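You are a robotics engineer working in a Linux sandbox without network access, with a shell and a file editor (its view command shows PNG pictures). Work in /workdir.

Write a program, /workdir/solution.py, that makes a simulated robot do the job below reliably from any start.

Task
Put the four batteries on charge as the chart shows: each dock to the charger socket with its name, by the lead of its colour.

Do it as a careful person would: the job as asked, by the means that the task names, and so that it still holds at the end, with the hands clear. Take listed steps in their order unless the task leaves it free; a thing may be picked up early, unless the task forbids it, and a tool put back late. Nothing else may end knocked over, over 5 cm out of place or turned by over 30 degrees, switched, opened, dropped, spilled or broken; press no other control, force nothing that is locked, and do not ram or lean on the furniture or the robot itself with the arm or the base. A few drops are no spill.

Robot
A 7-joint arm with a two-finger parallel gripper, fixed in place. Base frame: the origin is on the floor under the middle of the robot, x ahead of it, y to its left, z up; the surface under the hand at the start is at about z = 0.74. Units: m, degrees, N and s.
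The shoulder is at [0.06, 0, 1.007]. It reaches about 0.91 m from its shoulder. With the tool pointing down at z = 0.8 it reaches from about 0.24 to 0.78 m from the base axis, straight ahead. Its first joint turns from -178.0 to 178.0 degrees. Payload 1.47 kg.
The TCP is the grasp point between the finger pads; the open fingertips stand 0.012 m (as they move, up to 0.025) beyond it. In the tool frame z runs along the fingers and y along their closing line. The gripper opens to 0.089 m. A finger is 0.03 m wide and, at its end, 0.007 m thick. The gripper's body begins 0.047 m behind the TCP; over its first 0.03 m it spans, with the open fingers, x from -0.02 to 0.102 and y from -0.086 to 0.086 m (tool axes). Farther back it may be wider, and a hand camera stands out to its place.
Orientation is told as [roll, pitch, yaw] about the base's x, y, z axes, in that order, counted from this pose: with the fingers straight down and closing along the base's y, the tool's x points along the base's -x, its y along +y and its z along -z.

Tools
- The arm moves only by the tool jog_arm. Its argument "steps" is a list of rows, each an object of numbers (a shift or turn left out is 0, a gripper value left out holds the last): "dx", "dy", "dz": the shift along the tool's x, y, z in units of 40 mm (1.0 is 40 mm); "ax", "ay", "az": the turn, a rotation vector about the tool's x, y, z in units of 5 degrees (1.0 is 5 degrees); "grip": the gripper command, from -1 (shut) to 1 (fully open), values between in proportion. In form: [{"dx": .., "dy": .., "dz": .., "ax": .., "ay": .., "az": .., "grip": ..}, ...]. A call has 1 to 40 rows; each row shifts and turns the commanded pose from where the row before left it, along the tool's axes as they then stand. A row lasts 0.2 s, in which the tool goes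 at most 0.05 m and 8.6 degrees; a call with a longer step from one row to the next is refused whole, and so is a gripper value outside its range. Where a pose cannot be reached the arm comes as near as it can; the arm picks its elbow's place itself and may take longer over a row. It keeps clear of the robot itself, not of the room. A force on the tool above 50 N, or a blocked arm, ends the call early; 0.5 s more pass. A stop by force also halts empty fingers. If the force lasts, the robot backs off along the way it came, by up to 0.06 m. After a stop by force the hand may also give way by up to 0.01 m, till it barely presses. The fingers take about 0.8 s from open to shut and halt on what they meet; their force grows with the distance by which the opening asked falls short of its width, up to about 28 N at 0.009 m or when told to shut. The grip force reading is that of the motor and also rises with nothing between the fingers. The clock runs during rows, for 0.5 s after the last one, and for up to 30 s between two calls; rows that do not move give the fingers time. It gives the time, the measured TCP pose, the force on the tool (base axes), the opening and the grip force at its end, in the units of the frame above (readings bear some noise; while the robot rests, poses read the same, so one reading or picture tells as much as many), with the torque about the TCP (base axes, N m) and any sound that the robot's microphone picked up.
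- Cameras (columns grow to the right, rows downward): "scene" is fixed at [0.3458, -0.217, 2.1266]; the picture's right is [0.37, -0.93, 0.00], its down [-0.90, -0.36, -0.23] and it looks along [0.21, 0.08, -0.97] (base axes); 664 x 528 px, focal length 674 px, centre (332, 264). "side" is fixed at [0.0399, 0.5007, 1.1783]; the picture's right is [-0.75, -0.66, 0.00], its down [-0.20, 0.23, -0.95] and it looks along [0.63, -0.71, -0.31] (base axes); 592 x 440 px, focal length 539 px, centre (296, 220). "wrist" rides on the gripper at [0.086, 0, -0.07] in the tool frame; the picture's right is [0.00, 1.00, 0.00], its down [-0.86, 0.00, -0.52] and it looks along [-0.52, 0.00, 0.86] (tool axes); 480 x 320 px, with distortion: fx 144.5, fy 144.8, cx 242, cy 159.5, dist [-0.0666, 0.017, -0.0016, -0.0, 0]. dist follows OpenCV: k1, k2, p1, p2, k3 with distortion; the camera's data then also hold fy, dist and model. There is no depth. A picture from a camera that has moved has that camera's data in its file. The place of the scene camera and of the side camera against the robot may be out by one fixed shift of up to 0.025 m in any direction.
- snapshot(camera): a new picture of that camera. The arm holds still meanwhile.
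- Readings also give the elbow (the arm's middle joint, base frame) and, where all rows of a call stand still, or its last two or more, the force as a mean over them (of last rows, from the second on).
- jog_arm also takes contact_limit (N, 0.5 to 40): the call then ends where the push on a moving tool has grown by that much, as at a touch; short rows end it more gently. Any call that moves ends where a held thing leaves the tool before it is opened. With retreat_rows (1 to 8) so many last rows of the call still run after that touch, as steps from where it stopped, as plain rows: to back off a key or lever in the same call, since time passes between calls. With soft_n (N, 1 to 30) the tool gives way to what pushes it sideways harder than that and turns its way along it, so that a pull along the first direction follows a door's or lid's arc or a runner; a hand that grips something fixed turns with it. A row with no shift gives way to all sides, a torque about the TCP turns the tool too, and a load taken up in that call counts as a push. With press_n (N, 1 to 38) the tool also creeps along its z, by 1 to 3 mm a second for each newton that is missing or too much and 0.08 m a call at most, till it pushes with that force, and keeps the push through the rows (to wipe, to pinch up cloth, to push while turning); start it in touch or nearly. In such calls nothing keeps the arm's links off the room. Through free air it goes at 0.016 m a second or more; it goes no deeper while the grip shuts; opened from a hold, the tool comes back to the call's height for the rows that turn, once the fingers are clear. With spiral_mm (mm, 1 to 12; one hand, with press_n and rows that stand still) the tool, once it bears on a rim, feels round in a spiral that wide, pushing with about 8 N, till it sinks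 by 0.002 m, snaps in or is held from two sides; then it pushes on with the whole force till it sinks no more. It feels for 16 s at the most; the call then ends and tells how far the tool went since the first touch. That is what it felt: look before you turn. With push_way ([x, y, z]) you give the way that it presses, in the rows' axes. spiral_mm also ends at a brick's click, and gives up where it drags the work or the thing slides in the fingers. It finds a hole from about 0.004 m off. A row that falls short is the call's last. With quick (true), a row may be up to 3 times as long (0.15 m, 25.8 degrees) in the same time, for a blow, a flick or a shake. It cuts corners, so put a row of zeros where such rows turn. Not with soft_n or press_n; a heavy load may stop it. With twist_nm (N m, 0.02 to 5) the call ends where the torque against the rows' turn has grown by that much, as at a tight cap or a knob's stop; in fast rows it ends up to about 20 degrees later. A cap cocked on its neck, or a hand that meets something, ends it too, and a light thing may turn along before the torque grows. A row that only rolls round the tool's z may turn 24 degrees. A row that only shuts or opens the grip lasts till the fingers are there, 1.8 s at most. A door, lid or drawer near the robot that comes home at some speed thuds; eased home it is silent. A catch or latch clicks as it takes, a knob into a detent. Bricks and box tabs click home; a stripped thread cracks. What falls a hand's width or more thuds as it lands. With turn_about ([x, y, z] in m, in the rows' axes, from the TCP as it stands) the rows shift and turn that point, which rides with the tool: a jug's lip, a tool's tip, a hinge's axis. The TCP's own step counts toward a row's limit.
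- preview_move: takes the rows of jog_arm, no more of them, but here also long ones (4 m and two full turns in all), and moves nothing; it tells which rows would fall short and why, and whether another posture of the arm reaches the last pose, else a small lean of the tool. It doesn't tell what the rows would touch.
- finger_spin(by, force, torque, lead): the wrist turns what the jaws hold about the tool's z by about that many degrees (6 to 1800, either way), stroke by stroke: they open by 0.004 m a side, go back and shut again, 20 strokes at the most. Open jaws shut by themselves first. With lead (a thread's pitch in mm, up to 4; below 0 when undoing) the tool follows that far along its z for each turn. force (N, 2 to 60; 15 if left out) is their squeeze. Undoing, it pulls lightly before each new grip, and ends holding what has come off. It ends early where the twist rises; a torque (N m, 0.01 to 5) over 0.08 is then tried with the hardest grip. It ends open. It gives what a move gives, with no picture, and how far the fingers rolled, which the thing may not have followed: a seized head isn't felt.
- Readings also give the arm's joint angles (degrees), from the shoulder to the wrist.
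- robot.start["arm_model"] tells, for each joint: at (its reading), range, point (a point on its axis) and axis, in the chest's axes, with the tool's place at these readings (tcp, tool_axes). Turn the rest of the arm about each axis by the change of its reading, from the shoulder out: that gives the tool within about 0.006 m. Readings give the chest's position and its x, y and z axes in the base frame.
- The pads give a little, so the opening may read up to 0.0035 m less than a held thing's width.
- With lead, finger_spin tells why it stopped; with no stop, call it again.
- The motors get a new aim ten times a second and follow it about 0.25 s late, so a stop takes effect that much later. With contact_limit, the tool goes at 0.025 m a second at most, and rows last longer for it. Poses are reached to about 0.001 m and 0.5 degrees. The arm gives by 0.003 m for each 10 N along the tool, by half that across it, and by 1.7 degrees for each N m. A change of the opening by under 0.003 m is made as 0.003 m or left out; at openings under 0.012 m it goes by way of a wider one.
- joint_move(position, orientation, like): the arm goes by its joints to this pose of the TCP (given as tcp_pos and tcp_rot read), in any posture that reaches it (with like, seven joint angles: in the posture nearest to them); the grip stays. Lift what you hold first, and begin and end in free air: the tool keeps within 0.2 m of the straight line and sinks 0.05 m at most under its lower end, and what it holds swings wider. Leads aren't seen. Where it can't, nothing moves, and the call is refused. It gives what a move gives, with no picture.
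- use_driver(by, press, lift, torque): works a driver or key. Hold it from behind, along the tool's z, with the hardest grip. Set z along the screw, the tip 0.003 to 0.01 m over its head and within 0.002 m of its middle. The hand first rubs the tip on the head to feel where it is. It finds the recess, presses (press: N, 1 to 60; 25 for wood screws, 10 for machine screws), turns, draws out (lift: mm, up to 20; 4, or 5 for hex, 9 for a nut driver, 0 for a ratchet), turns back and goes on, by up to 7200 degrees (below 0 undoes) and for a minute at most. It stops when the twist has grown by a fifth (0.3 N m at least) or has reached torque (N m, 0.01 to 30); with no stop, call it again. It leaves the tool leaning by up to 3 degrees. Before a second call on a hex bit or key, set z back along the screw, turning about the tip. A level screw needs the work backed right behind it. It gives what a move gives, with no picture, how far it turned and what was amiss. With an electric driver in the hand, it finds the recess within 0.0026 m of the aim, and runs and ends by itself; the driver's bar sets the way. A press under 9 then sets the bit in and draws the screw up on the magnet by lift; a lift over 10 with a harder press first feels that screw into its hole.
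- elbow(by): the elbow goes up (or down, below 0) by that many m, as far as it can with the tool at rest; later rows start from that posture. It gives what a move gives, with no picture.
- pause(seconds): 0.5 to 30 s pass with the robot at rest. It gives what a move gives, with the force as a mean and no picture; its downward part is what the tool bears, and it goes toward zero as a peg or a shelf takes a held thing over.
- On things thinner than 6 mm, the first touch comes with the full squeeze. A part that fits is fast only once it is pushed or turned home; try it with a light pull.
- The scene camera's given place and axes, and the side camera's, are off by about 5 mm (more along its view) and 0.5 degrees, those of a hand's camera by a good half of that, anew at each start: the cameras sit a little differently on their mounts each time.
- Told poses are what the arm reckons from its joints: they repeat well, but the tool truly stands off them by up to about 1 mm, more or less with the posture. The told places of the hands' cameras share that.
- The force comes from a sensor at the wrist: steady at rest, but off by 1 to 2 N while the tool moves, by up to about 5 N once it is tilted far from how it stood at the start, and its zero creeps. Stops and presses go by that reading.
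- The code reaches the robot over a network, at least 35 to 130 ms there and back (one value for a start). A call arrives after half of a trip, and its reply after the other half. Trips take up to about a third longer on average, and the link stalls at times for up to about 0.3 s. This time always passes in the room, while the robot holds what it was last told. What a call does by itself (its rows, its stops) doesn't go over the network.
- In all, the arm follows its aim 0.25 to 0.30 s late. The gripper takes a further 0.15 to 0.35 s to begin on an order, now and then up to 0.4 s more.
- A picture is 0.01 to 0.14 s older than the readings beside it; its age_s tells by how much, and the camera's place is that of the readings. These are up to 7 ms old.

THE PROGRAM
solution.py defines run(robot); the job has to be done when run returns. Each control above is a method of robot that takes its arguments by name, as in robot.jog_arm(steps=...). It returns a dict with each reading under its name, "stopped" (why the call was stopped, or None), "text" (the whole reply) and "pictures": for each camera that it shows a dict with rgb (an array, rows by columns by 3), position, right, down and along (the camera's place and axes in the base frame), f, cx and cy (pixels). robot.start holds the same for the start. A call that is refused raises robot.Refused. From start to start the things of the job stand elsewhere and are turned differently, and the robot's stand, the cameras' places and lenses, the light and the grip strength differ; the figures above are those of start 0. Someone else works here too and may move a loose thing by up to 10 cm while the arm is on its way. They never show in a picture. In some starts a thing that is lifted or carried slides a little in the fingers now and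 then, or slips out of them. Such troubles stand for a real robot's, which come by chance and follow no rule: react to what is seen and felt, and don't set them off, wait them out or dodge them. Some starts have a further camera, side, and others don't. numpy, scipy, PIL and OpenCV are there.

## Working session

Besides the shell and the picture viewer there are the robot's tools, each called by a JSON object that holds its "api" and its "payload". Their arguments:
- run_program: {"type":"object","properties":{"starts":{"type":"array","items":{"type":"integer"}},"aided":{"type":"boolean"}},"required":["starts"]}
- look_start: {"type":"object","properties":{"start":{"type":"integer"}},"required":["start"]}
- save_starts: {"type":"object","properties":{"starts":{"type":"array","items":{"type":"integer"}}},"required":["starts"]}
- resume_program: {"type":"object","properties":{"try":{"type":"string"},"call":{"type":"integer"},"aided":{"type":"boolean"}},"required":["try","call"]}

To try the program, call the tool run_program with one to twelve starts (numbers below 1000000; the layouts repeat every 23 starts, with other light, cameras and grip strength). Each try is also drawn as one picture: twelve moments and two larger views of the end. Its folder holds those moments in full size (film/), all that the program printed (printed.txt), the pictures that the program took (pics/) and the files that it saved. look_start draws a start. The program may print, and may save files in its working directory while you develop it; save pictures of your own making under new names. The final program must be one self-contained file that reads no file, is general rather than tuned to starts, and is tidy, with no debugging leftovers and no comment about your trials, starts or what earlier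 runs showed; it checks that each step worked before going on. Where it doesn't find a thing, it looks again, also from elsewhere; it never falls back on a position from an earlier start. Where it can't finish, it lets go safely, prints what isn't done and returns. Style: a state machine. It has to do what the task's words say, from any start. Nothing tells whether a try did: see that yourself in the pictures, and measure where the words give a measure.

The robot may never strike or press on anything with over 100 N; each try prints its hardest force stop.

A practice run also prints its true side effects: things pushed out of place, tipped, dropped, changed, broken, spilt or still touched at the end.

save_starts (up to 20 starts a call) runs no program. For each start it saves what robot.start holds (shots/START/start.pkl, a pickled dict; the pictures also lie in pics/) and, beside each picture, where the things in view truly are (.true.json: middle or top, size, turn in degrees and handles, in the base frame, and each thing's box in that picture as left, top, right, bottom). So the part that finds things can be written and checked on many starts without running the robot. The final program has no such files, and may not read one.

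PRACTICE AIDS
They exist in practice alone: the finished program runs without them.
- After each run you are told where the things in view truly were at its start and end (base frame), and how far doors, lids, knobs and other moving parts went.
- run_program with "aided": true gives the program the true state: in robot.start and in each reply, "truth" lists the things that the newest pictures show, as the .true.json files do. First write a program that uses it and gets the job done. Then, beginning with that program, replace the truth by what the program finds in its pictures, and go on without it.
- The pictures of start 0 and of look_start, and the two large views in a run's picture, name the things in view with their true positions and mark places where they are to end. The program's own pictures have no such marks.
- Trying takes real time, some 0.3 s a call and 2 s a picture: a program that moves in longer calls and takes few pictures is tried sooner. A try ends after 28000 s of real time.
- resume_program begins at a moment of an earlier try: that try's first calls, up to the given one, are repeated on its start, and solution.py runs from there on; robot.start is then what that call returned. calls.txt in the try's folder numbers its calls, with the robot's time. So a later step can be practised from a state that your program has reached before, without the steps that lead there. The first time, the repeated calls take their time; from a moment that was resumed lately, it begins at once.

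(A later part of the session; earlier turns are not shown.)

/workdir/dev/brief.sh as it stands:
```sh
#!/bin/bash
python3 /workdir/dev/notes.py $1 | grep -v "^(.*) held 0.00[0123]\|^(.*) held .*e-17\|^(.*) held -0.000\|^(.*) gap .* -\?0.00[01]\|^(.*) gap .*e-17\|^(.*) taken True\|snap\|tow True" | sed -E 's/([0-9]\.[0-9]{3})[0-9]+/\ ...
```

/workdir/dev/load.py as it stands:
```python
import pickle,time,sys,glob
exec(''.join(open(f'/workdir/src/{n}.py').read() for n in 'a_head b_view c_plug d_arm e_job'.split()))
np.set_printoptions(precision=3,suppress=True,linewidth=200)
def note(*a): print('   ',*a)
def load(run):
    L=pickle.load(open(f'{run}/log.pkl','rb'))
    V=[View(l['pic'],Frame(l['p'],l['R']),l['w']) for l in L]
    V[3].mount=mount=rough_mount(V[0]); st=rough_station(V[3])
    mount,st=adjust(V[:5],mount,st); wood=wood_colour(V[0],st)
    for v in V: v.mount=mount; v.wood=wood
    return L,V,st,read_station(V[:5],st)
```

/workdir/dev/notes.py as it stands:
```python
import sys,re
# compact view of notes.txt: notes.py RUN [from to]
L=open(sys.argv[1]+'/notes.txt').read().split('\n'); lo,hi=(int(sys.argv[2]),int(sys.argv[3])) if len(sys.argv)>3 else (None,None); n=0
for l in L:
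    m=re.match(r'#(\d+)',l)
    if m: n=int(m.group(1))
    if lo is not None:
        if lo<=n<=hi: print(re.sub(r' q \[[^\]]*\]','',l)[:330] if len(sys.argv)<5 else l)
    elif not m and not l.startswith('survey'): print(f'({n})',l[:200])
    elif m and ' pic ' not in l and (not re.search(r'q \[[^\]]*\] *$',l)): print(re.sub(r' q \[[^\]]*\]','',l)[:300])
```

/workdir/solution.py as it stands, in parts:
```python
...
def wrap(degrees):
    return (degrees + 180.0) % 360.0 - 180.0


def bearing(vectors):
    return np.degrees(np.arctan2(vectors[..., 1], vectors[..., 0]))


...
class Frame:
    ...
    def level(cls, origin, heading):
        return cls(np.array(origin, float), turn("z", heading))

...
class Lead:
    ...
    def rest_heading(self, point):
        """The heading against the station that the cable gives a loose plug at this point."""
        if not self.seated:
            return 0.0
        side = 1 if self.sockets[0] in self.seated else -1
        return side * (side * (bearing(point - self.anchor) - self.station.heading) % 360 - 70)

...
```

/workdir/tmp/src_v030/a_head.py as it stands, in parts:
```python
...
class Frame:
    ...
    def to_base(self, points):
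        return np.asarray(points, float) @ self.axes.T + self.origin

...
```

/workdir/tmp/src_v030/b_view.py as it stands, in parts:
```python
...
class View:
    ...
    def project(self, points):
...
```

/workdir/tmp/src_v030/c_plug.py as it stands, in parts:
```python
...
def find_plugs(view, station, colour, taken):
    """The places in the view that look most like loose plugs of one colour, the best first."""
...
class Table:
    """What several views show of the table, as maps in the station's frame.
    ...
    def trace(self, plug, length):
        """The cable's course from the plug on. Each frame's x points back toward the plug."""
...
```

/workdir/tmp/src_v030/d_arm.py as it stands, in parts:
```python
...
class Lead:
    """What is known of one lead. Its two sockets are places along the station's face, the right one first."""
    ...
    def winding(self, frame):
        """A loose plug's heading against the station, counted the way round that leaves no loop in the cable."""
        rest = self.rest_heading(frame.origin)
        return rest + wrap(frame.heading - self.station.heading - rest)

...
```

```bash
cd /workdir; cat src/c_plug.py src/z_dev.py; cat dev/at.py dev/odd.sh dev/mkresume.py
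```

```text
# ------------------------------------------------------------------------------------------- plugs

@dataclass
class Plug:
    colour: str
    frame: Frame
    match: float

    @property
    def sure(self):
        """Whether this is a plug, and not merely some piece of its lead."""
        return self.match > 0.64

    def distance(self, other):
        return np.linalg.norm(self.frame.origin - other.frame.origin)


def other_colours(view, colour):
    return np.max([mask for name, mask in view.colours.items() if name != colour], axis=0)


def outline(view, frame, pixels):
    """How fully a plug's body in this frame would cover each of the pixels."""
    points = view.project(frame.to_base(corners(PLUG_HALF)))
    hull = points[cv2.convexHull(points.astype(np.float32), returnPoints=False)[:, 0]]
    sides = np.roll(hull, -1, axis=0) - hull
    normals = sides[:, ::-1] * [1, -1] / (np.linalg.norm(sides, axis=1, keepdims=True) + 1e-9)
    distance = (pixels @ normals.T - (hull * normals).sum(axis=1)).max(axis=1)
    return 1 / (1 + np.exp(np.clip(distance / 0.45, -30, 30)))


def sleeve_light(view, frame):
    """How bright it is, against the table, where this frame's plug would have its black sleeve."""
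    points = frame.to_base(grid(np.linspace(-0.021, -0.016, 4), [-0.001, 0.001], 0.002))
    return view.at(view.value, points, 255).mean() / view.wood.max()


def tail_score(view, mask, frame):
    """How much there is of a sleeve and of a cable behind this frame's plug."""
    ray = grid(np.linspace(-0.006, -0.022, 6), 0, -0.002)
    cable = max(view.at(mask, frame.to_base(ray @ turn("z", angle).T - [SLEEVE_END, 0, 0]), 0).mean()
                for angle in range(-40, 41, 8))
    return min(2 * cable, 1.0) - 1.5 * min(sleeve_light(view, frame), 1.0)


def fit_plugs(view, colour, mask, point):
    """The plug that lies on the table near this point, or two side by side. What another lead covers does not count."""
    rows, columns = np.nonzero(view.cover(point + corners(np.array([0.022, 0.022, 0.007])), 1))
    pixels, seen = np.stack([columns, rows], -1), mask[rows, columns]
    weights = 1 - 0.9 * cv2.dilate(other_colours(view, colour), np.ones((3, 3)))[rows, columns]

    def frames(x):
        return [Frame.level([*place, point[2]], heading) for *place, heading in np.reshape(x, (-1, 3))]

    def residuals(x):
        return weights * (np.max([outline(view, frame, pixels) for frame in frames(x)], axis=0) - seen)

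    def judged(frame):
        covered = outline(view, frame, pixels)
        match = (weights * covered * seen).sum() / max((np.sqrt(weights) * covered ** 2).sum(), 1e-6)
        frame = max(frame, frame.reversed, key=lambda way: tail_score(view, mask, way))
        return Plug(colour, frame, float(match - 0.2 * ramp(sleeve_light(view, frame), 0.4, 1.1)))

    def fits(starts):
        best = sorted(starts, key=lambda x: (residuals(x) ** 2).sum())[:3]
        return [least_squares(residuals, x, x_scale=[0.001, 0.001, 5] * (len(x) // 3), max_nfev=20) for x in best]

    single = min(fits([*point[:2], heading] for heading in range(0, 180, 15)), key=lambda fit: fit.cost)
    plug = judged(frames(single.x)[0])
    area = outline(view, plug.frame, pixels).sum()
    if plug.sure and seen.sum() > 1.6 * area:
        around = point + grid(np.arange(-0.02, 0.021, 0.002), np.arange(-0.02, 0.021, 0.002), 0)
        shares = view.at(mask, around, 0)
        middle = np.tensordot(shares, around, 2) / shares.sum()
        starts = (np.ravel([[*Frame.level(middle, heading).to_base([0, y, 0])[:2], heading] for y in (-0.0075, 0.0075)])
                  for heading in range(0, 180, 15))
        ways = sorted(starts, key=lambda x: -sum(tail_score(view, mask, judged(frame).frame) for frame in frames(x)))
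        double = min(fits(ways[:4]), key=lambda fit: fit.cost)
        pair = distinct([judged(frame) for frame in frames(double.x)])
        if double.cost < 0.5 * single.cost and len(pair) == 2 and pair[1].match > 0.85:
            return pair
    return [plug]


def socket_frame(station, y):
    """The frame of a plug that is home in the socket at this place."""
    return Frame(station.to_base([-PLUG_HALF[0], y, SOCKET_Z]), station.axes)


def station_cover(view, station, taken):
    """The pixels that show the station or the plugs in the sockets at the places taken."""
    mask = np.zeros(view.value.shape, bool)
    ends = np.linspace(-STATION_HALF, STATION_HALF, 13)
    for span in zip(ends, ends[1:]):
        mask |= view.cover(station.to_base([[x, y, z] for x, z in STATION_PROFILE for y in span]))
    for y in taken:
        mask |= view.cover(socket_frame(station, y).to_base(corners(PLUG_HALF + [0.005, 0.002, 0.002])), 1)
    return mask


def find_plugs(view, station, colour, taken):
    """The places in the view that look most like loose plugs of one colour, the best first."""
    mask = view.colours[colour] * ~station_cover(view, station, taken)
    places = station.to_base(grid(MAP_X, MAP_Y, PLUG_HALF[2]))
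    disc = cv2.getStructuringElement(cv2.MORPH_ELLIPSE, (9, 9)).astype(np.float32)
    own, others = (cv2.filter2D(view.at(image, places, 0), -1, disc / disc.sum())
                   for image in (mask, other_colours(view, colour)))
    fullness = own / (1 - np.minimum(others, 0.4))
    plugs = []
    while len(plugs) < 5 and fullness.max() > 0.25:
        peak = places[fullness > 0.97 * fullness.max()][0]
        for plug in fit_plugs(view, colour, mask, peak):
            plugs.append(plug)
            fullness[(np.abs(plug.frame.from_base(places)) < PLUG_HALF + 0.005).all(axis=-1)] = 0
        fullness[np.linalg.norm(places - peak, axis=-1) < 0.005] = 0
    return distinct(plugs)


def distinct(plugs):
    """The best matching of every group of plugs that overlap, the best first."""
    kept = []
    for plug in sorted(plugs, key=lambda plug: -plug.match):
        if all((np.abs(other.frame.from_base(plug.frame.origin)) > [0.022, 0.011, 1]).any() for other in kept):
            kept.append(plug)
    return kept


def find_end(view, colour, frame, end):
    """How far along the frame's x a plug lies from it, by its front (1) or rear (-1) edge; None if none is there."""
    shifts = np.arange(-0.011, 0.0081 + 0.003 * (end > 0), 0.0002)
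    strip = grid(end * PLUG_HALF[0] + shifts, np.linspace(-0.004, 0.004, 5), PLUG_HALF[2])
    offsets = grid(end * np.arange(0.0003, 0.003, 0.0006), 0, 0)[:, None, None]
    coloured = ramp(view.colours[colour], 0.03, 0.15)

    def mean(image, side):
        return view.at(image, frame.to_base(strip + side * offsets), 0).mean(axis=(0, 2))

    best = (mean(coloured * view.value, -1) - mean(coloured * view.value, 1)).argmax()
    return float(shifts[best]) if mean(coloured, -1)[best] > 0.7 and 0 < best < len(shifts) - 1 else None


def seat_gap(view, station, colour, y):
    """How far a plug of this colour stands off the face at this socket; None if none sticks in it."""
    shift = find_end(view, colour, socket_frame(station, y), -1)
    return None if shift is None else -shift


# ------------------------------------------------------------------------------------------- table

@dataclass
class CablePoint:
    frame: Frame
    length: float
    shown: bool


class Table:
    """What several views show of the table, as maps in the station's frame.

    The colours come from the nearest view, the glimpses from any view. What only one view shows in a place is raised.
    """

    def __init__(self, views, station, taken):
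        self.station = station
        self.cells = grid(MAP_X, MAP_Y, 0.002)
        places = station.to_base(self.cells)
        pixels = [view.project(places) for view in views]
        merits = [(sample((view.hidden | station_cover(view, station, taken)).astype(np.float32), uv, 1) < 0.01)
                  / np.linalg.norm(places - view.camera.origin, axis=-1) for view, uv in zip(views, pixels)]
        best, self.shown = np.argmax(merits, axis=0), np.max(merits, axis=0) > 0

        def layers(images):
            return np.array([sample(image, uv, 0) * (merit > 0) for image, uv, merit in zip(images, pixels, merits)])

        def mosaic(images):
            return np.take_along_axis(layers(images), best[None], 0)[0]

        self.colours = {colour: mosaic([view.colours[colour] for view in views]) for colour in COLOURS}
        self.glimpses, self.raised = {}, {}
        for colour in COLOURS:
            ranked = np.sort(layers([view.colours[colour] for view in views]), axis=0)
            lone = (cv2.dilate(ranked[-2], np.ones((3, 3))) < 0.1) & (np.count_nonzero(merits, axis=0) > 1)
            self.glimpses[colour], self.raised[colour] = ranked[-1], ranked[-1] * lone
        self.clutter = np.where(self.shown, mosaic([view.clutter for view in views]), np.float32(0.5))
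        self.heights = self._heights(*(mosaic([view.chroma[k] for view in views]) for k in (0, 1)), taken)

    def _heights(self, red, blue, taken):
        """The heights of what the hand must keep clear of: bulky things, the station, its plugs and the walls."""
        plain = np.max(list(self.colours.values()), axis=0) < 0.2
        disc = cv2.getStructuringElement(cv2.MORPH_ELLIPSE, (17, 17))
        bulky = cv2.morphologyEx(((np.hypot(red, blue) > 0.3) & (red > 0) & plain).astype(np.uint8),
                                 cv2.MORPH_OPEN, disc)
        heights = np.minimum(1.5 * MAP_STEP * cv2.distanceTransform(bulky, cv2.DIST_L2, 3), 0.12) - (bulky == 0)
        x, y = self.cells[..., 0], np.abs(self.cells[..., 1])
        board = y < STATION_HALF + 0.01
        heights[board & (x > -BOARD_LIP - 0.002)] = 0.016
        for socket in taken:
            heights[(x > -PLUG_HALF[0] - SLEEVE_END) & (np.abs(MAP_Y - socket) < 0.021)] = SOCKET_Z + PLUG_HALF[2]
        heights[board & (x > -0.005)] = 0.088
        heights[board & (x > 0) & (y > PANEL_HALF - 0.01)] = 0.122
        heights[board & (x > 0.03) & (y > PANEL_HALF - 0.01)] = 0.155
        rows = self.shown & (x > -0.25) & (x < -0.02)
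        grey = (rows & plain & (blue > 0.12)).sum(axis=0) > 0.6 * np.maximum(rows.sum(axis=0), 20)
        grey = ndimage.binary_opening(grey, np.ones(12))
        for side in (1, -1):
            if (grey & (side * MAP_Y > 0.1)).any():
                heights[:, side * MAP_Y > np.abs(MAP_Y[grey & (side * MAP_Y > 0.1)]).min() - WALL_MARGIN] = 9
        return heights.astype(np.float32)

    def at(self, layer, points, outside=0.0):
        local = self.station.from_base(points)
        return sample(layer, (local[..., 1::-1] - [MAP_Y[0], MAP_X[0]]) / MAP_STEP, outside)

    def is_clear(self, *path):
        """Whether the hand, at a narrow opening, passes through these frames without meeting anything."""
        frames = [a.toward(b, share) for a, b in zip(path, path[1:]) for share in np.arange(0, 1, 0.2)] + [path[-1]]
        points = np.array([frame.to_base(HAND_POINTS) for frame in frames])
        return bool((points[..., 2] - TABLE > self.at(self.heights, points, -1)).all())

    def crowding(self, colour, points):
        """How much lies around these points, leaving out the lead of this colour."""
        foreign = self.clutter * (1 - ramp(cv2.dilate(self.colours[colour], np.ones((5, 5))), 0.1, 0.3))
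        return self.at(cv2.GaussianBlur(foreign, (0, 0), 0.02 / MAP_STEP), points, 1)

    def touching(self, colour):
        """The colours of the leads that cross or touch the lead of this colour."""
        own = ndimage.binary_dilation(self.colours[colour] > 0.2, iterations=4) & (self.heights < 0)
        return {other for other in COLOURS if other != colour and (self.colours[other][own] > 0.2).sum() > 5}

    def trace(self, plug, length):
        """The cable's course from the plug on. Each frame's x points back toward the plug."""
        mask, step = self.colours[plug.colour], 0.005
        frame = plug.frame.moved([-SLEEVE_END, 0, -0.0045])
        ray, across = grid(np.linspace(-0.004, -0.014, 5), 0, 0), grid(0, np.linspace(-0.004, 0.004, 9), 0)
        course, lost = [], 0
        while len(course) * step < length and lost < 5:
            options = [Frame.level(frame.origin, frame.heading + angle) for angle in range(-36, 37, 6)]
            scores = self.at(mask, np.array([option.to_base(ray) for option in options])).mean(axis=1)
            scores = (scores + 0.25) * np.cos(np.radians(np.arange(-36, 37, 6)) * 0.7)
            frame = options[scores.argmax()].moved([-step, 0, 0])
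            profile = self.at(mask, frame.to_base(across))
            shown = profile.max() > 0.12
            if shown:
                frame = frame.moved(profile @ across / profile.sum())
            lost = 0 if shown else lost + 1
            course.append(CablePoint(frame, (len(course) + 1) * step, shown))
        return course[:len(course) - lost]

    def curl(self, plug):
        """How far the cable turns to the left on its way from this plug. It is positive for a lead's left plug."""
        headings = [plug.frame.heading] + [point.frame.heading for point in self.trace(plug, 0.6 * CABLE_LENGTH)]
        return wrap(np.diff(headings)).sum()

    def is_crossed(self, plugs):
        """Whether the cable between two plugs crosses itself, as a twisted one does."""
        halves = [[point.frame.origin for point in self.trace(plug, 0.11)] for plug in plugs]
        return len(plugs) == 2 and any(np.linalg.norm(a - b) < 0.004 for a, b in product(*halves))

    def lying_on(self, plug):
        """The colours of the leads that cross over this plug's half of its cable."""
        course = [point.frame for point in self.trace(plug, CABLE_LENGTH / 2)]
        if not course:
            return set()
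        points = np.array([frame.to_base(grid([0.0025, 0.00125, 0, -0.00125], 0, 0)) for frame in course])
        own = self.at(self.colours[plug.colour], points)
        return {colour for colour in COLOURS if (self.at(self.colours[colour], points) > own + 0.12).any()}




# ---- development wrapper
import pickle as _pk, sys as _sys
_LOG = []; _F = []
def _fmt(a):
    if isinstance(a, (float, np.floating)): return f"{a:.4g}"
    if isinstance(a, dict): return "{" + " ".join(f"{k}:{_fmt(v)}" for k, v in a.items()) + "}"
    if isinstance(a, (list, tuple, set, np.ndarray)): return "[" + " ".join(_fmt(v) for v in a) + "]"
    return str(a)
def note(*a):
    _F.append(" ".join(_fmt(x) for x in a))
class _Proxy:
    def __init__(s, robot): s._r = robot; s.start = robot.start; s.Refused = robot.Refused; s.n = 0; s.last = robot.start
    def __getattr__(s, name):
        def call(**kw):
            f = _sys._getframe(1); names = []
            while f and len(names) < 4: names.append(f.f_code.co_name); f = f.f_back
            r = getattr(s._r, name)(**kw); s.n += 1
            who = "<".join(names[:3])
            if name == "snapshot":
                k = s.last
                _LOG.append(dict(tag=f"{s.n} {names[2]}", cam=kw["camera"], pic=r["pictures"][kw["camera"]], p=np.array(k["tcp_pos"]), R=turn("xyz", k["tcp_rot"]) @ np.diag([-1., 1, -1]), w=k["width"], truth=r.get("truth"), n=s.n))
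                note(f"#{s.n} pic {len(_LOG)-1}", who)
            elif "tcp_pos" in r:
                s.last = r
                heard = [l for l in r["text"].split("\n") if "heard" in l or "first touch" in l]
                note(f"#{s.n}", names[0], f"t{r['time']:.0f}", r["tcp_pos"], r["tcp_rot"], "F", r["contact_force"], "w", r["width"], r["finger_force"], "q", [int(q) for q in r["joint angles"]] + [round(r["elbow"][1], 2)], r["stopped"] or "", *heard)
            return r
        return call
_run = run
def run(robot):
    try:
        _run(_Proxy(robot))
    finally:
        open("notes.txt", "w").write("\n".join(_F) + "\n")
        _pk.dump(_LOG, open("log.pkl", "wb"))
# at.py RUN:call,... scale ncols [crop]: the picture taken at or before each call
import pickle,sys,cv2,numpy as np
ims=[]; sc=float(sys.argv[2]); nc=int(sys.argv[3]); crop=[int(v) for v in sys.argv[4].split(',')] if len(sys.argv)>4 else [0,0,480,250]
for part in sys.argv[1].split('+'):
    run,calls=part.split(':'); L=pickle.load(open(f'/workdir/runs/{run}/log.pkl','rb'))
    for c in calls.split(','):
        i=max(i for i,l in enumerate(L) if l['n']<=int(c))
        im=cv2.resize(L[i]['pic']['rgb'][crop[1]:crop[3],crop[0]:crop[2]],None,fx=sc,fy=sc,interpolation=cv2.INTER_CUBIC)
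        cv2.putText(im,f"{run[9:]}: {L[i]['tag']} ({i})",(5,im.shape[0]-8),0,0.55,(255,255,255),2); ims.append(im)
H,W=ims[0].shape[:2]; out=np.zeros((H*((len(ims)+nc-1)//nc),W*nc,3),np.uint8)
for k,im in enumerate(ims): out[k//nc*H:k//nc*H+H,k%nc*W:k%nc*W+W]=im
cv2.imwrite('/workdir/tmp/sheet.png',out[...,::-1])
#!/bin/bash
# only the unusual lines of the runs' notes
for r in "$@"; do echo "== $r  stagings $(grep -c '^stage' $r/notes.txt) relocations $(grep -c '^relocate' $r/notes.txt) surveys $(grep -c '^survey' $r/notes.txt)"
/workdir/dev/brief.sh $r 150 | grep -v "touch\|station\|inspect\|push .* home\|w 0.02[0-9] 0.*1: the force\|held 0.00[4-8]\|stage .* True\|relocate\|approach .* \[[0-9.]\{1,5\} 0.0[12][0-9]\]\|^([0-9]*) $"; done
# mkresume.py RUN: builds a test solution.py that goes on from a moment of RUN with its calibration
exec(open('/workdir/dev/load.py').read())
import os
L,V,st,W=load(sys.argv[1]); os.system('/workdir/build.sh')
open('/workdir/solution.py','a').write(f'''

def _prepare(self):
    self.arm.grip = 2 * self.arm.opening / FULL_OPENING - 1
    self.mount = np.array({V[0].mount.tolist()}); self.wood = np.array({V[0].wood.tolist()}, np.float32)
    self.station = Frame.level({st.origin.tolist()}, {st.heading})
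    self.leads = [Lead(c, self.station, sorted(y)) for c, y in {({c:tuple(map(float,y)) for c,y in W.items()})}.items()]
    self.travel(self.pose(*SURVEY_LOOKS[0])); v = self.look()
    for l in self.leads:
        l.seated = {{y for y in l.sockets if seat_gap(v, self.station, l.colour, y) is not None}}
    _pk.dump((self.mount, self.wood, self.station.origin, self.station.heading), open("cal.pkl", "wb"))
    return self.survey
Job.prepare = _prepare
''')
```

```bash
cd /workdir; export OMP_NUM_THREADS=1; python3 dev/at.py 030_start111:21,37,106,122,183,201,234,253,271 1.2 3; ls runs/030_start111
```

```text
cal.pkl
calls.txt
film
film.png
log.pkl
notes.txt
pics
printed.txt
solution.py
```

View /workdir/tmp/sheet.png

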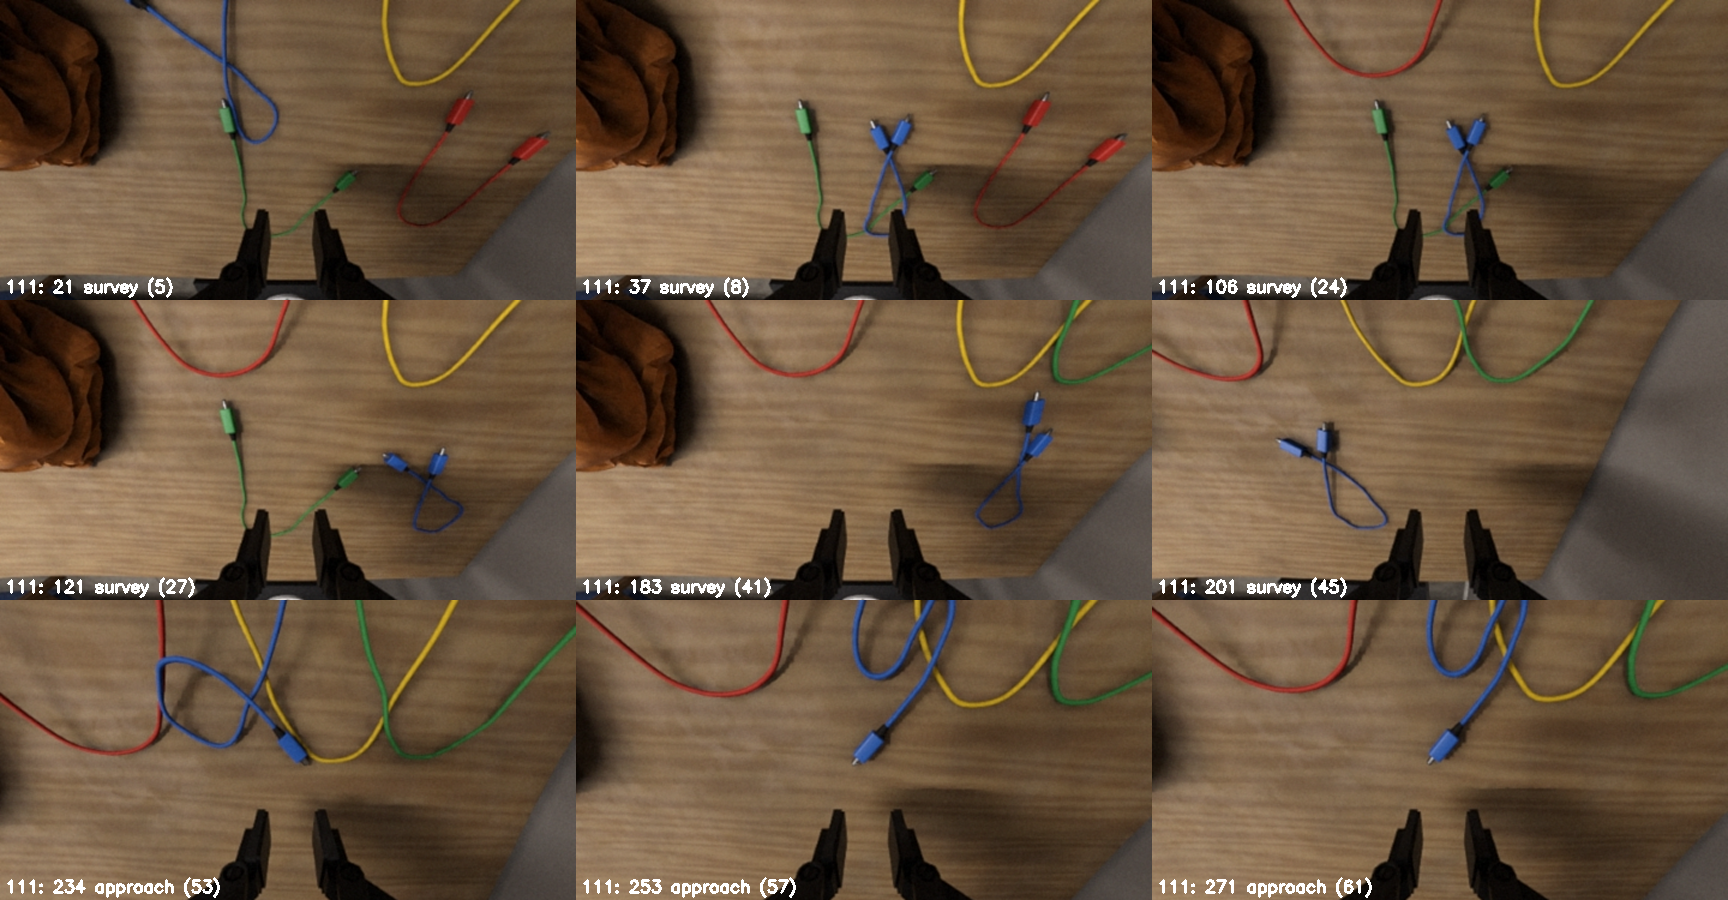

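```bash
cd /workdir; dev/brief.sh runs/030_start111 190 | head -120
```

```text
(8) touch {red:[[blue green] []] blue:[[red green] []] green:[[blue red] []]}
(8) stage red for blue True
(8) relocate red [-0.363 -0.029 0.025] -38.29 6.091 top 0.236 to [-0.373 -0.15 0.027] -90
#11 move t337 [0.352 -0.120 0.765] [-0.5 0.1 141.6] F [-0.1 0.5 0.1] w 0.022 0  1: the force on the tool changed by as much as was asked; 
(23) touch {blue:[[green] []] green:[[blue] []]}
(23) stage blue for red True
(23) relocate blue [-0.225 0.106 0.025] -41.94 5.053 top 0.266 to [-0.385 0.06 0.027] -90
#26 move t396 [0.491 0.015 0.765] [-0.1 0 138.2] F [-0.1 0.4 0.8] w 0.022 0.1  1: the force on the tool changed by as much as was asked; 
(39) touch {blue:[[green] []] green:[[blue] [blue]]}
(41) approach red 0.217 [-0.198 -0.114] winding -9.043 1.041 [5.217 0.028]
(59) push red 0.217 home -1.0:-0 0.7:2 1.2:4 2.3:6 3.2:8 3.7:11 5.0:15 R 6.0:15 8.2:16 [-16.1 -1.3 4.1]
(76) touch {red:[[blue green] []] blue:[[red green] []] green:[[blue red] [blue]]}
(78) approach red 0.06 [-0.248 -0.013] winding -97.1 0.961 [0 0.028]
(95) push red 0.06 home -1.1:0 0.6:0 2.2:3 3.6:6 4.2:8 5.1:10 6.0:15 6.1:19 R [-8.2 0.2 -0.5]
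(108) touch {blue:[[green] []] green:[[blue] [blue]]}
(108) stage blue for blue True
(108) relocate blue [-0.359 0.023 0.025] 0.563 9.542 top 0.256 to [-0.385 -0.15 0.027] 90
(123) touch {}
(125) approach green -0.217 [-0.283 0.004] winding -40.74 0.994 [0 0.028]
(141) push green -0.217 home -0.9:0 0.4:2 1.2:4 2.0:4 3.3:8 4.3:11 5.3:12 7.9:12 [-11.6 1.5 2.2]
(154) touch {blue:[[green] []] green:[[blue] []]}
(156) approach green -0.06 [-0.205 0.020] winding 79.78 0.979 [0 0.028]
(161) held 0.004 0.013
(172) push green -0.06 home -1.4:-0 0.7:1 1.3:3 2.6:5 4.1:7 5.1:10 6.4:11 8.5:11 [-11 0.8 1.2]
(185) touch {}
(185) stage blue for blue True
(185) relocate blue [-0.374 -0.145 0.025] -67.1 5.265 top 0.236 to [-0.373 0.05 0.027] -90
(201) touch {}
(203) approach blue -0.02 [-0.237 0.11] winding 58.79 0.975 [0 0.028]
(208) held 0.004 0.012
(219) push blue -0.02 home -1.4:0 0.7:1 0.9:4 2.1:6 4.0:8 4.7:10 7.5:9 9.4:10 [-9.5 1.8 0.9]
(232) touch {blue:[[red yellow] []]}
(234) approach blue 0.129 [-0.158 -0.022] winding 222.9 1.058 [94.81 0.028]
(234) tow 35 True
(234) relocate blue [-0.103 0.032 0.025] 54.93 2.21 top 0.166 to [-0.152 -0.024 0.027] -96.81
#239 move t871 [0.563 -0.114 0.772] [-0.2 -0.1 83.4] F [-0.1 0.7 2.7] w 0.002 28.1  35: the force on the tool changed by as much as was asked; 
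#240 move t872 [0.563 -0.114 0.772] [-0.2 -0.1 83.4] F [-0.9 0.7 3.6] w 0.002 27.7  1: the force on the tool changed by as much as was asked; 
(244) not arrived
(251) touch {blue:[[yellow] []]}
(253) approach blue 0.129 [-0.206 0.032] winding 137.8 1.023 None
(253) tow 55 True
(253) relocate blue [-0.169 0.000 0.025] -36.24 40.93 top 0.136 to [-0.200 0.033 0.027] -98.19
#256 move t900 [0.545 -0.089 0.766] [-0.4 -0.1 143.8] F [0.1 0.5 0.6] w 0.021 0.3  1: the force on the tool changed by as much as was asked; 
(269) touch {blue:[[yellow] []]}
(271) approach blue 0.129 [-0.208 0.031] winding 138.7 1.019 None
(271) tow 65 True
(271) relocate blue [-0.171 0.000 0.025] -41.33 36.24 top 0.136 to [-0.200 0.033 0.027] -104
(287) touch {blue:[[yellow] []]}
(289) approach blue 0.129 [-0.208 0.030] winding 138.4 1.018 None
(289) tow 75 True
(289) relocate blue [-0.171 -0.000 0.025] -41.55 39.06 top 0.136 to [-0.200 0.033 0.027] -104.4
#292 move t990 [0.544 -0.09 0.766] [-0.1 -0.2 138.5] F [0.1 0.3 0.3] w 0.022 0  1: the force on the tool changed by as much as was asked; 
(305) touch {blue:[[yellow] []]}
(307) approach blue 0.129 [-0.208 0.029] winding 138.9 1.023 None
(307) tow 85 True
(307) relocate blue [-0.171 -0.001 0.025] -35.05 40.17 top 0.136 to [-0.209 0.032 0.027] -96.47
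(323) touch {blue:[[yellow] []]}
(325) approach blue 0.129 [-0.208 0.025] winding 139.7 1.018 None
(325) tow 95 True
(325) relocate blue [-0.170 -0.004 0.025] -34.26 32.07 top 0.136 to [-0.209 0.032 0.027] -97.22
#328 move t1079 [0.544 -0.093 0.766] [0 0.1 145.6] F [-0.2 0.1 0.6] w 0.021 0  1: the force on the tool changed by as much as was asked; 
(341) touch {blue:[[yellow] []]}
(343) approach blue 0.129 [-0.208 0.023] winding 140.7 1.019 None
(343) tow 105 True
(343) relocate blue [-0.170 -0.005 0.025] -33.28 26.08 top 0.136 to [-0.198 0.022 0.027] -95.78
(359) touch {blue:[[yellow] []]}
(361) approach blue 0.129 [-0.212 0.028] winding 140.7 1.016 None
(361) tow 115 True
(361) relocate blue [-0.175 -0.001 0.025] -39.35 24.06 top 0.136 to [-0.209 0.032 0.027] -102
(377) touch {blue:[[yellow] []]}
(379) approach blue 0.129 [-0.212 -0.005] winding 160.8 1.031 None
(379) tow 125 False
(379) tow 187.5 False
(379) tow 312.5 True
(379) relocate blue [-0.102 0.021 0.025] 112.8 193.6 top 0.179 to [-0.149 0.028 0.027] -45.6
#382 move t1214 [0.614 -0.068 0.769] [0 0.2 -67.4] F [0.4 0.3 2] w 0.021 0  1: the force on the tool changed by as much as was asked; 
(395) touch {blue:[[red yellow] []]}
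(397) approach blue 0.129 [-0.067 0.060] winding 14.61 0.896 [66.01 0.019]
#401 jaws t1264 [0.636 -0.033 0.773] [0 20.4 -165.7] F [0 0.1 3.3] w 0.013 27.6  1: the force on the tool passed its limit at 50 N (the readings are from after the stop); 
(402) held None 0.013
#403 move t1266 [0.636 -0.033 0.803] [0.1 20.4 -165.7] F [0.2 0.3 0.1] w 0 22.9  2: the held thing left the tool; 
(403) put down blue
(413) touch {blue:[[red yellow] []]}
(415) approach blue 0.129 [-0.066 0.056] winding 11.57 0.897 [85.17 0.019]
#418 move t1290 [0.637 -0.036 0.773] [0.1 20.3 -168.3] F [1.2 -0.2 1.5] w 0.018 0  1: the force on the tool changed by as much as was asked; 
(428) touch {blue:[[red yellow] []]}
(430) approach blue 0.129 [-0.065 0.054] winding 11.15 1.009 [90.04 0.022]
#433 move t1315 [0.638 -0.039 0.771] [-0.1 20.2 -169] F [0.5 0.3 1.7] w 0.022 0.2  1: the force on the tool changed by as much as was asked; 
(435) held None 0.012
(461) push blue 0.129 stuck -0.5:0 -0.2:3 -0.0:6 0.2:11 0.4:15 R 1.3:16 R 5.3:11 9.3:9 11.2:9 12.9:9 13.3:13 13.4:19 R 13.6:23 R 13.6:26 R 13.7:31 R 13.8:37 R [-36.7 -1.6 12.4]
#465 move t1371 [0.625 0.052 0.791] [0.1 19.8 -145.6] F [0.1 0.1 0.8] w 0.013 28.3  2: the force on the tool changed by as much as was asked; 
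(465) put down blue
(475) touch {blue:[[red yellow] []]}
(477) approach blue 0.129 [-0.091 0.140] winding 57.19 1.072 [0 0.028]
(495) push blue 0.129 home -0.5:0 0.8:3 1.9:4 2.8:7 3.6:11 4.3:13 5.2:16 R 6.3:19 R [-12 0 0.8]
(508) inspect {0.217:0.000 0.129:0.000 0.06:-2.949e-17 -0.02:-0.000 0.02:0.001 -0.06:0.001 -0.129:0.001 -0.217:0.001}
(509) 
```

```bash
cd /workdir; python3 dev/notes.py runs/030_start111 396 404; cat runs/030_start111/printed.txt | tail; export OMP_NUM_THREADS=1; python3 dev/at.py 030_start111:397,402,415,430,435,477 1.3 3; cat dev/replay.py
```

```text
#396 move t1256 [0.5843 -0.0287 0.8247] [0.3 20 -179.5] F [-0.1 0.3 0.3] w 0.0295 0.1 
#397 pic 89 look<look<approach
approach blue 0.129 [-0.0679 0.06035] winding 14.61 0.8966 [66.01 0.019]
#398 jaws t1258 [0.5843 -0.0288 0.8245] [0.3 19.9 -179.5] F [0 0.1 0.5] w 0.0187 0 
#399 move t1261 [0.6352 -0.0331 0.7947] [0 19.9 -165.4] F [0.2 0.1 0.4] w 0.0187 0 
#400 move t1262 [0.6368 -0.0336 0.7718] [0.1 20.1 -165.5] F [2.1 -0.1 2.9] w 0.0187 0.6 
#401 jaws t1264 [0.6369 -0.0331 0.7731] [0 20.4 -165.7] F [0 0.1 3.3] w 0.0137 27.6 stopped in row 1: the force on the tool passed its limit at 50 N (the readings are from after the stop); the commanded pose is now the measured one
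#402 pic 90 look<look<holds_plug
held None 0.0137
#403 move t1266 [0.6366 -0.0336 0.8039] [0.1 20.4 -165.7] F [0.2 0.3 0.1] w 0 22.9 stopped in row 2: the held thing left the tool; the commanded pose is now the measured one
put down blue
#404 jaws t1268 [0.6366 -0.0326 0.803] [0.1 20.5 -165.7] F [0.3 0.2 0.2] w 0.0199 0 
All four docks are connected.
# replay.py RUN call [call..]: re-plans from the survey that ended at that call (seated plugs from the notes)
exec(open('/workdir/dev/load.py').read())
import re
run=sys.argv[1]; L,V,st,W=load(run)
for call in map(int,sys.argv[2:]):
    class R: start=dict(tcp_pos=[0,0,0],tcp_rot=[0,0,0],width=0,contact_force=[0,0,0],text='',stopped=None,**{'joint angles':[0]*7})
    j=Job(R); j.station=st; j.leads=[Lead(c,st,sorted(y)) for c,y in W.items()]
    n=0
    for l in open(run+'/notes.txt'):
        m=re.match(r'#(\d+)',l)
        if m: n=int(m.group(1))
        m=re.match(r'push (\w+) (\S+) home',l)
        if m and n<call: [x for x in j.leads if x.colour==m.group(1)][0].seated.add(float(m.group(2)))
    for x in j.leads: x.misses=int(__import__('os').environ.get('MISS',0))
    last=max(i for i,l in enumerate(L) if l['n']<=call and 'survey' in l['tag']); first=last
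    while 'survey' in L[first-1]['tag'] and L[first]['n']-L[first-1]['n']<=2: first-=1
    it=iter(V[first:]); j.look=lambda: next(it); j.travel=lambda p: True; j.arm.settle=lambda p: None
    print('==',call); t=time.time(); s=j.survey()
    while s.__name__ in('choose','approach'): s=s()
    print('   ->',s.__name__,round(time.time()-t,1),'s'); T=j.transfer
    if s.__name__=='relocate': print('     ',j.lead.colour,st.from_base(T.grip.pose.origin),round(T.grip.pose.heading),'clutter',round(T.grip.clutter),'opening',T.grip.opening,'top',round(T.path[0].origin[2]-TABLE,2),'->',st.from_base(T.path[-1].origin),round(T.path[-1].heading))
```

View /workdir/tmp/sheet.png

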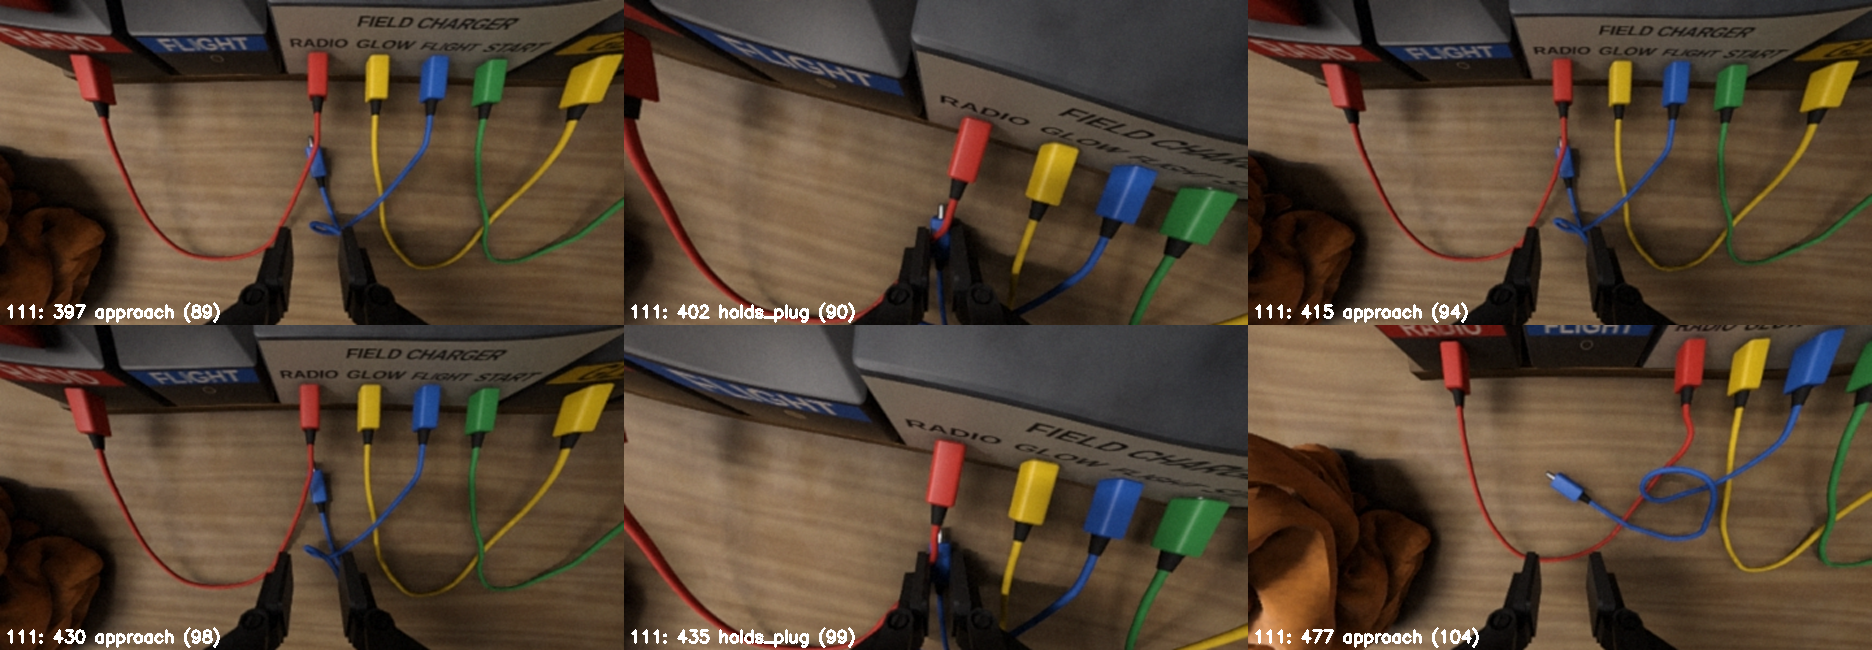

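```bash
cd /workdir; cat dev/load.py dev/crossed.py; ls runs | tr '\n' ' '
```

```text
import pickle,time,sys,glob
exec(''.join(open(f'/workdir/src/{n}.py').read() for n in 'a_head b_view c_plug d_arm e_job'.split()))
np.set_printoptions(precision=3,suppress=True,linewidth=200)
def note(*a): print('   ',*a)
def load(run):
    L=pickle.load(open(f'{run}/log.pkl','rb'))
    V=[View(l['pic'],Frame(l['p'],l['R']),l['w']) for l in L]
    V[3].mount=mount=rough_mount(V[0]); st=rough_station(V[3])
    mount,st=adjust(V[:5],mount,st); wood=wood_colour(V[0],st)
    for v in V: v.mount=mount; v.wood=wood
    return L,V,st,read_station(V[:5],st)
# for each first-end insertion: was the lead crossed in the last survey, and how many approaches did the second end take
exec(open('/workdir/dev/load.py').read())
import re
def note(*a): pass
for run in sys.argv[1:]:
    L,V,st,W=load(run); n=0; ev=[]; out=[]
    for l in open(run+'/notes.txt'):
        m=re.match(r'#(\d+)',l)
        if m: n=int(m.group(1))
        m=re.match(r'push (\w+) (\S+) home',l)
        if m: ev.append((n,'home',m.group(1),float(m.group(2))))
        m=re.match(r'approach:? (?:not found )?(\w+)',l)
        if m: ev.append((n,'app',m.group(1),0))
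    for c in W:
        homes=[e for e in ev if e[1]=='home' and e[2]==c]; call=homes[0][0]
        taken=[e[3] for e in ev if e[1]=='home' and e[0]<call]
        last=max(i for i,l in enumerate(L) if l['n']<=call and 'survey' in l['tag']); first=last
        while 'survey' in L[first-1]['tag'] and L[first]['n']-L[first-1]['n']<=2: first-=1
        vs=V[first:last+1]; T=Table(vs,st,taken)
        plugs=[p for p in distinct(sum((find_plugs(v,st,c,taken) for v in vs),[]))[:2] if p.sure]
        out.append(f"{c[0]}{'X' if T.is_crossed(plugs) else '-' if len(plugs)==2 else '?'}{sum(e[1]=='app' and e[2]==c and e[0]>call for e in ev)}")
    print(run[5:],*out,flush=True)
003_start0 004_start0 005_start0 006_start0 006_start1 006_start10 006_start11 006_start2 006_start3 006_start4 006_start5 006_start6 006_start7 006_start8 006_start9 007_start0 007_start1 007_start7 008_start0 009_start0 010_start0 010_start4 010_start9 011_start0 012_start0 013_start0 014_start12 014_start17 014_start2 014_start9 015_start9 016_start0 017_start12 017_start13 017_start17 017_start2 018_start2 019_start2 020_start14 020_start15 020_start16 020_start18 020_start19 020_start20 020_start21 020_start22 021_start23 021_start24 021_start26 021_start27 021_start28 021_start29 021_start30 021_start31 022_start29 023_start29 024_start100 024_start101 024_start102 024_start103 024_start104 024_start105 024_start106 024_start107 025_start102 026_start102 027_start107 028_start108 028_start109 028_start110 028_start111 028_start112 028_start113 028_start114 028_start115 029_start111 030_start111 
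```

```bash
cd /workdir; cat > dev/winding.py <<'EOF'
# for each approach of a second end: the winding by place and by trace
exec(open('/workdir/dev/load.py').read())
import re
def note(*a): pass
out=[]
for run in sys.argv[1:]:
    try: L,V,st,W=load(run)
    except Exception as e: print(run,'skip',e); continue
    n=0; seated={c:set() for c in W}
    if run.endswith('030_start111'): seated['yellow']=set(W['yellow'])
    for l in open(run+'/notes.txt'):
        m=re.match(r'#(\d+)',l)
        if m: n=int(m.group(1))
        m=re.match(r'push (\w+) (\S+) home',l)
        if m: seated[m.group(1)].add(float(m.group(2)))
        m=re.match(r'approach (\w+) (\S+) \[(\S+) (\S+)\]',l)
        if m and len(seated[m.group(1)])==1:
            c=m.group(1); taken=[y for s in seated.values() for y in s]
            k=max(i for i,l in enumerate(L) if l['n']<=n)
            last=max(i for i,l in enumerate(L) if l['n']<=n and 'survey' in l['tag']); first=last
            while 'survey' in L[first-1]['tag'] and L[first]['n']-L[first-1]['n']<=2: first-=1
            T=Table(V[first:last+1]+[V[k]],st,taken); p0=st.to_base([float(m.group(3)),float(m.group(4)),0.0065])
            ps=sorted(find_plugs(V[k],st,c,taken),key=lambda p:np.linalg.norm(p.frame.origin-p0))
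            if not ps: continue
            lead=Lead(c,st,sorted(W[c]),seated=set(seated[c])); p=ps[0]
            tr=T.trace(p,0.28)
            out.append(dict(run=run,n=n,c=c,w=lead.winding(p.frame),plug=p.frame,tr=[(q.frame.origin,q.frame.heading,q.shown) for q in tr],lead=(sorted(W[c]),set(seated[c])),st=(st.origin,st.heading),pic=V[k].picture['rgb'],pix=V[k].project(np.array([p.frame.origin]+[q.frame.origin for q in tr]))))
            out[-1]['plug']=(p.frame.origin,p.frame.heading)
    print(run,len(out),flush=True)
pickle.dump(out,open(f'/workdir/tmp/wind_{sys.argv[1][5:]}.pkl','wb'))
EOF
export OMP_NUM_THREADS=1; (python3 dev/winding.py runs/020_* runs/021_* > tmp/w1.txt 2>&1 &  python3 dev/winding.py runs/024_* runs/028_* runs/030_* > tmp/w2.txt 2>&1; wait); tail -n 3 tmp/w1.txt tmp/w2.txt
```

```text
==> tmp/w1.txt <==
runs/021_start29 87
runs/021_start30 92
runs/021_start31 97

==> tmp/w2.txt <==
runs/028_start114 99
runs/028_start115 104
runs/030_start111 skip 'NoneType' object has no attribute 'origin'
```

```bash
cd /workdir; python3 - <<'EOF'
s=open('dev/load.py').read()
s=s.replace("    V[3].mount=mount=rough","""    if __import__('os').path.exists(f'{run}/cal.pkl'):
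        mount,wood,o,h=pickle.load(open(f'{run}/cal.pkl','rb'))
        for v in V: v.mount=mount; v.wood=wood
        return L,V,Frame.level(o,h),eval(__import__('re').findall(r'for c, y in (\\{.*\\})\\.items',open(f'{run}/solution.py').read())[-1])
    V[3].mount=mount=rough""")
open('dev/load.py','w').write(s)
EOF
export OMP_NUM_THREADS=1; python3 dev/winding.py runs/030_start111; cat > dev/wind2.py <<'EOF'
exec(open('/workdir/dev/load.py').read())
R=sum((pickle.load(open(f,'rb')) for f in sorted(glob.glob('/workdir/tmp/wind_*.pkl'))),[])
ims=[]; ds=[]
for r in R:
    st=Frame.level(*r['st']); lead=Lead(r['c'],st,r['lead'][0],seated=r['lead'][1]); side=1 if lead.sockets[0] in lead.seated else -1
    tr=r['tr'][:40]; hs=[r['plug'][1]]+[h for _,h,_ in tr]; curl=wrap(np.diff(hs)).sum(); end=tr[-1][0] if tr else r['plug'][0]
    rem=1-len(tr)*0.005/0.22
    est=side*(side*(bearing(end-lead.anchor)-st.heading)%360-70*rem)-curl
    h=r['plug'][1]-st.heading; w=est+wrap(h-est); rest=lead.rest_heading(r['plug'][0])
    ds.append((abs(wrap(h-est)),abs(wrap(h-rest))))
    if abs(w-r['w'])>1 or abs(wrap(h-est))>100:
        print(len(ims),r['run'][5:],r['n'],r['c'],'side',side,'old',round(r['w']),'new',round(w),'resid',round(wrap(h-est)),'len',len(tr))
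        im=cv2.resize(r['pic'][:250],None,fx=1,fy=1).copy()
        for k,(u,v) in enumerate(r['pix'][:41]): cv2.circle(im,(int(u),int(v)),1 if k else 3,(255,255,255),-1)
        cv2.putText(im,f"{len(ims)} old {r['w']:.0f} new {w:.0f}",(5,240),0,0.6,(255,255,255),2); ims.append(im)
print(len(R),np.percentile(ds,[50,75,90,97],axis=0))
nc=4;H,W=ims[0].shape[:2]; out=np.zeros((H*((len(ims)+nc-1)//nc),W*nc,3),np.uint8)
for k,im in enumerate(ims): out[k//nc*H:k//nc*H+H,k%nc*W:k%nc*W+W]=im
cv2.imwrite('/workdir/tmp/sheet.png',out[...,::-1])
EOF
python3 dev/wind2.py
```

```text
runs/030_start111 15
0 020_start18 389 yellow side -1 old -112 new -472 resid -14 len 40
1 020_start20 238 red side -1 old 72 new 72 resid 145 len 11
2 021_start28 290 red side -1 old -242 new 118 resid 170 len 25
3 021_start29 164 yellow side -1 old -57 new -417 resid -152 len 32
4 021_start29 178 yellow side -1 old -63 new -423 resid -13 len 35
5 021_start29 192 yellow side -1 old -59 new -419 resid -44 len 37
6 021_start29 206 yellow side -1 old -56 new -416 resid -27 len 39
7 021_start29 348 yellow side -1 old -52 new -412 resid -12 len 40
8 021_start29 363 yellow side -1 old -51 new -411 resid 0 len 40
9 021_start29 378 yellow side -1 old -49 new -409 resid -4 len 40
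10 021_start29 393 yellow side -1 old -50 new -410 resid 1 len 40
11 021_start29 408 yellow side -1 old -49 new -409 resid -4 len 40
12 021_start29 423 yellow side -1 old -49 new -409 resid -3 len 40
13 021_start29 438 yellow side -1 old -49 new -409 resid -10 len 40
14 021_start29 453 yellow side -1 old -50 new -410 resid -10 len 40
15 024_start102 349 blue side 1 old 303 new -57 resid -8 len 40
16 024_start104 388 yellow side -1 old -238 new 122 resid 35 len 40
17 024_start104 404 yellow side -1 old -162 new 198 resid 52 len 40
18 024_start104 420 yellow side -1 old -139 new 221 resid 65 len 40
19 024_start107 240 red side -1 old -349 new 11 resid 147 len 17
20 024_start107 248 red side -1 old -349 new 11 resid 146 len 15
21 024_start107 256 red side -1 old -350 new 10 resid 145 len 16
22 024_start107 311 blue side -1 old -103 new -103 resid 126 len 31
23 024_start107 327 blue side -1 old -104 new -104 resid 139 len 33
24 024_start107 360 red side -1 old -350 new 10 resid 145 len 17
25 028_start109 159 yellow side -1 old -39 new -39 resid 132 len 22
26 028_start109 173 yellow side -1 old -38 new -38 resid 129 len 21
27 028_start109 190 yellow side -1 old -62 new -422 resid -179 len 30
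28 028_start111 181 blue side 1 old 170 new 170 resid 169 len 18
29 028_start111 219 blue side 1 old 48 new 408 resid 123 len 31
30 028_start111 372 blue side 1 old 183 new 183 resid -149 len 23
31 028_start111 397 blue side 1 old 184 new 184 resid -146 len 23
32 028_start111 431 blue side 1 old -18 new -18 resid -137 len 16
33 028_start111 463 blue side 1 old -33 new 327 resid -12 len 40
34 028_start111 479 blue side 1 old -33 new 327 resid -12 len 40
35 028_start111 497 blue side 1 old 306 new -54 resid 29 len 40
36 028_start111 513 blue side 1 old 309 new -51 resid 30 len 40
37 030_start111 234 blue side 1 old 223 new -137 resid -72 len 40
38 030_start111 271 blue side 1 old 139 new -221 resid -99 len 40
39 030_start111 361 blue side 1 old 141 new -219 resid -94 len 40
40 030_start111 379 blue side 1 old 161 new -199 resid -76 len 40
41 030_start111 477 blue side 1 old 57 new 57 resid 150 len 40
216 [[ 14.318  26.926]
 [ 29.033  36.374]
 [ 89.184  69.466]
 [146.718 128.424]]
```

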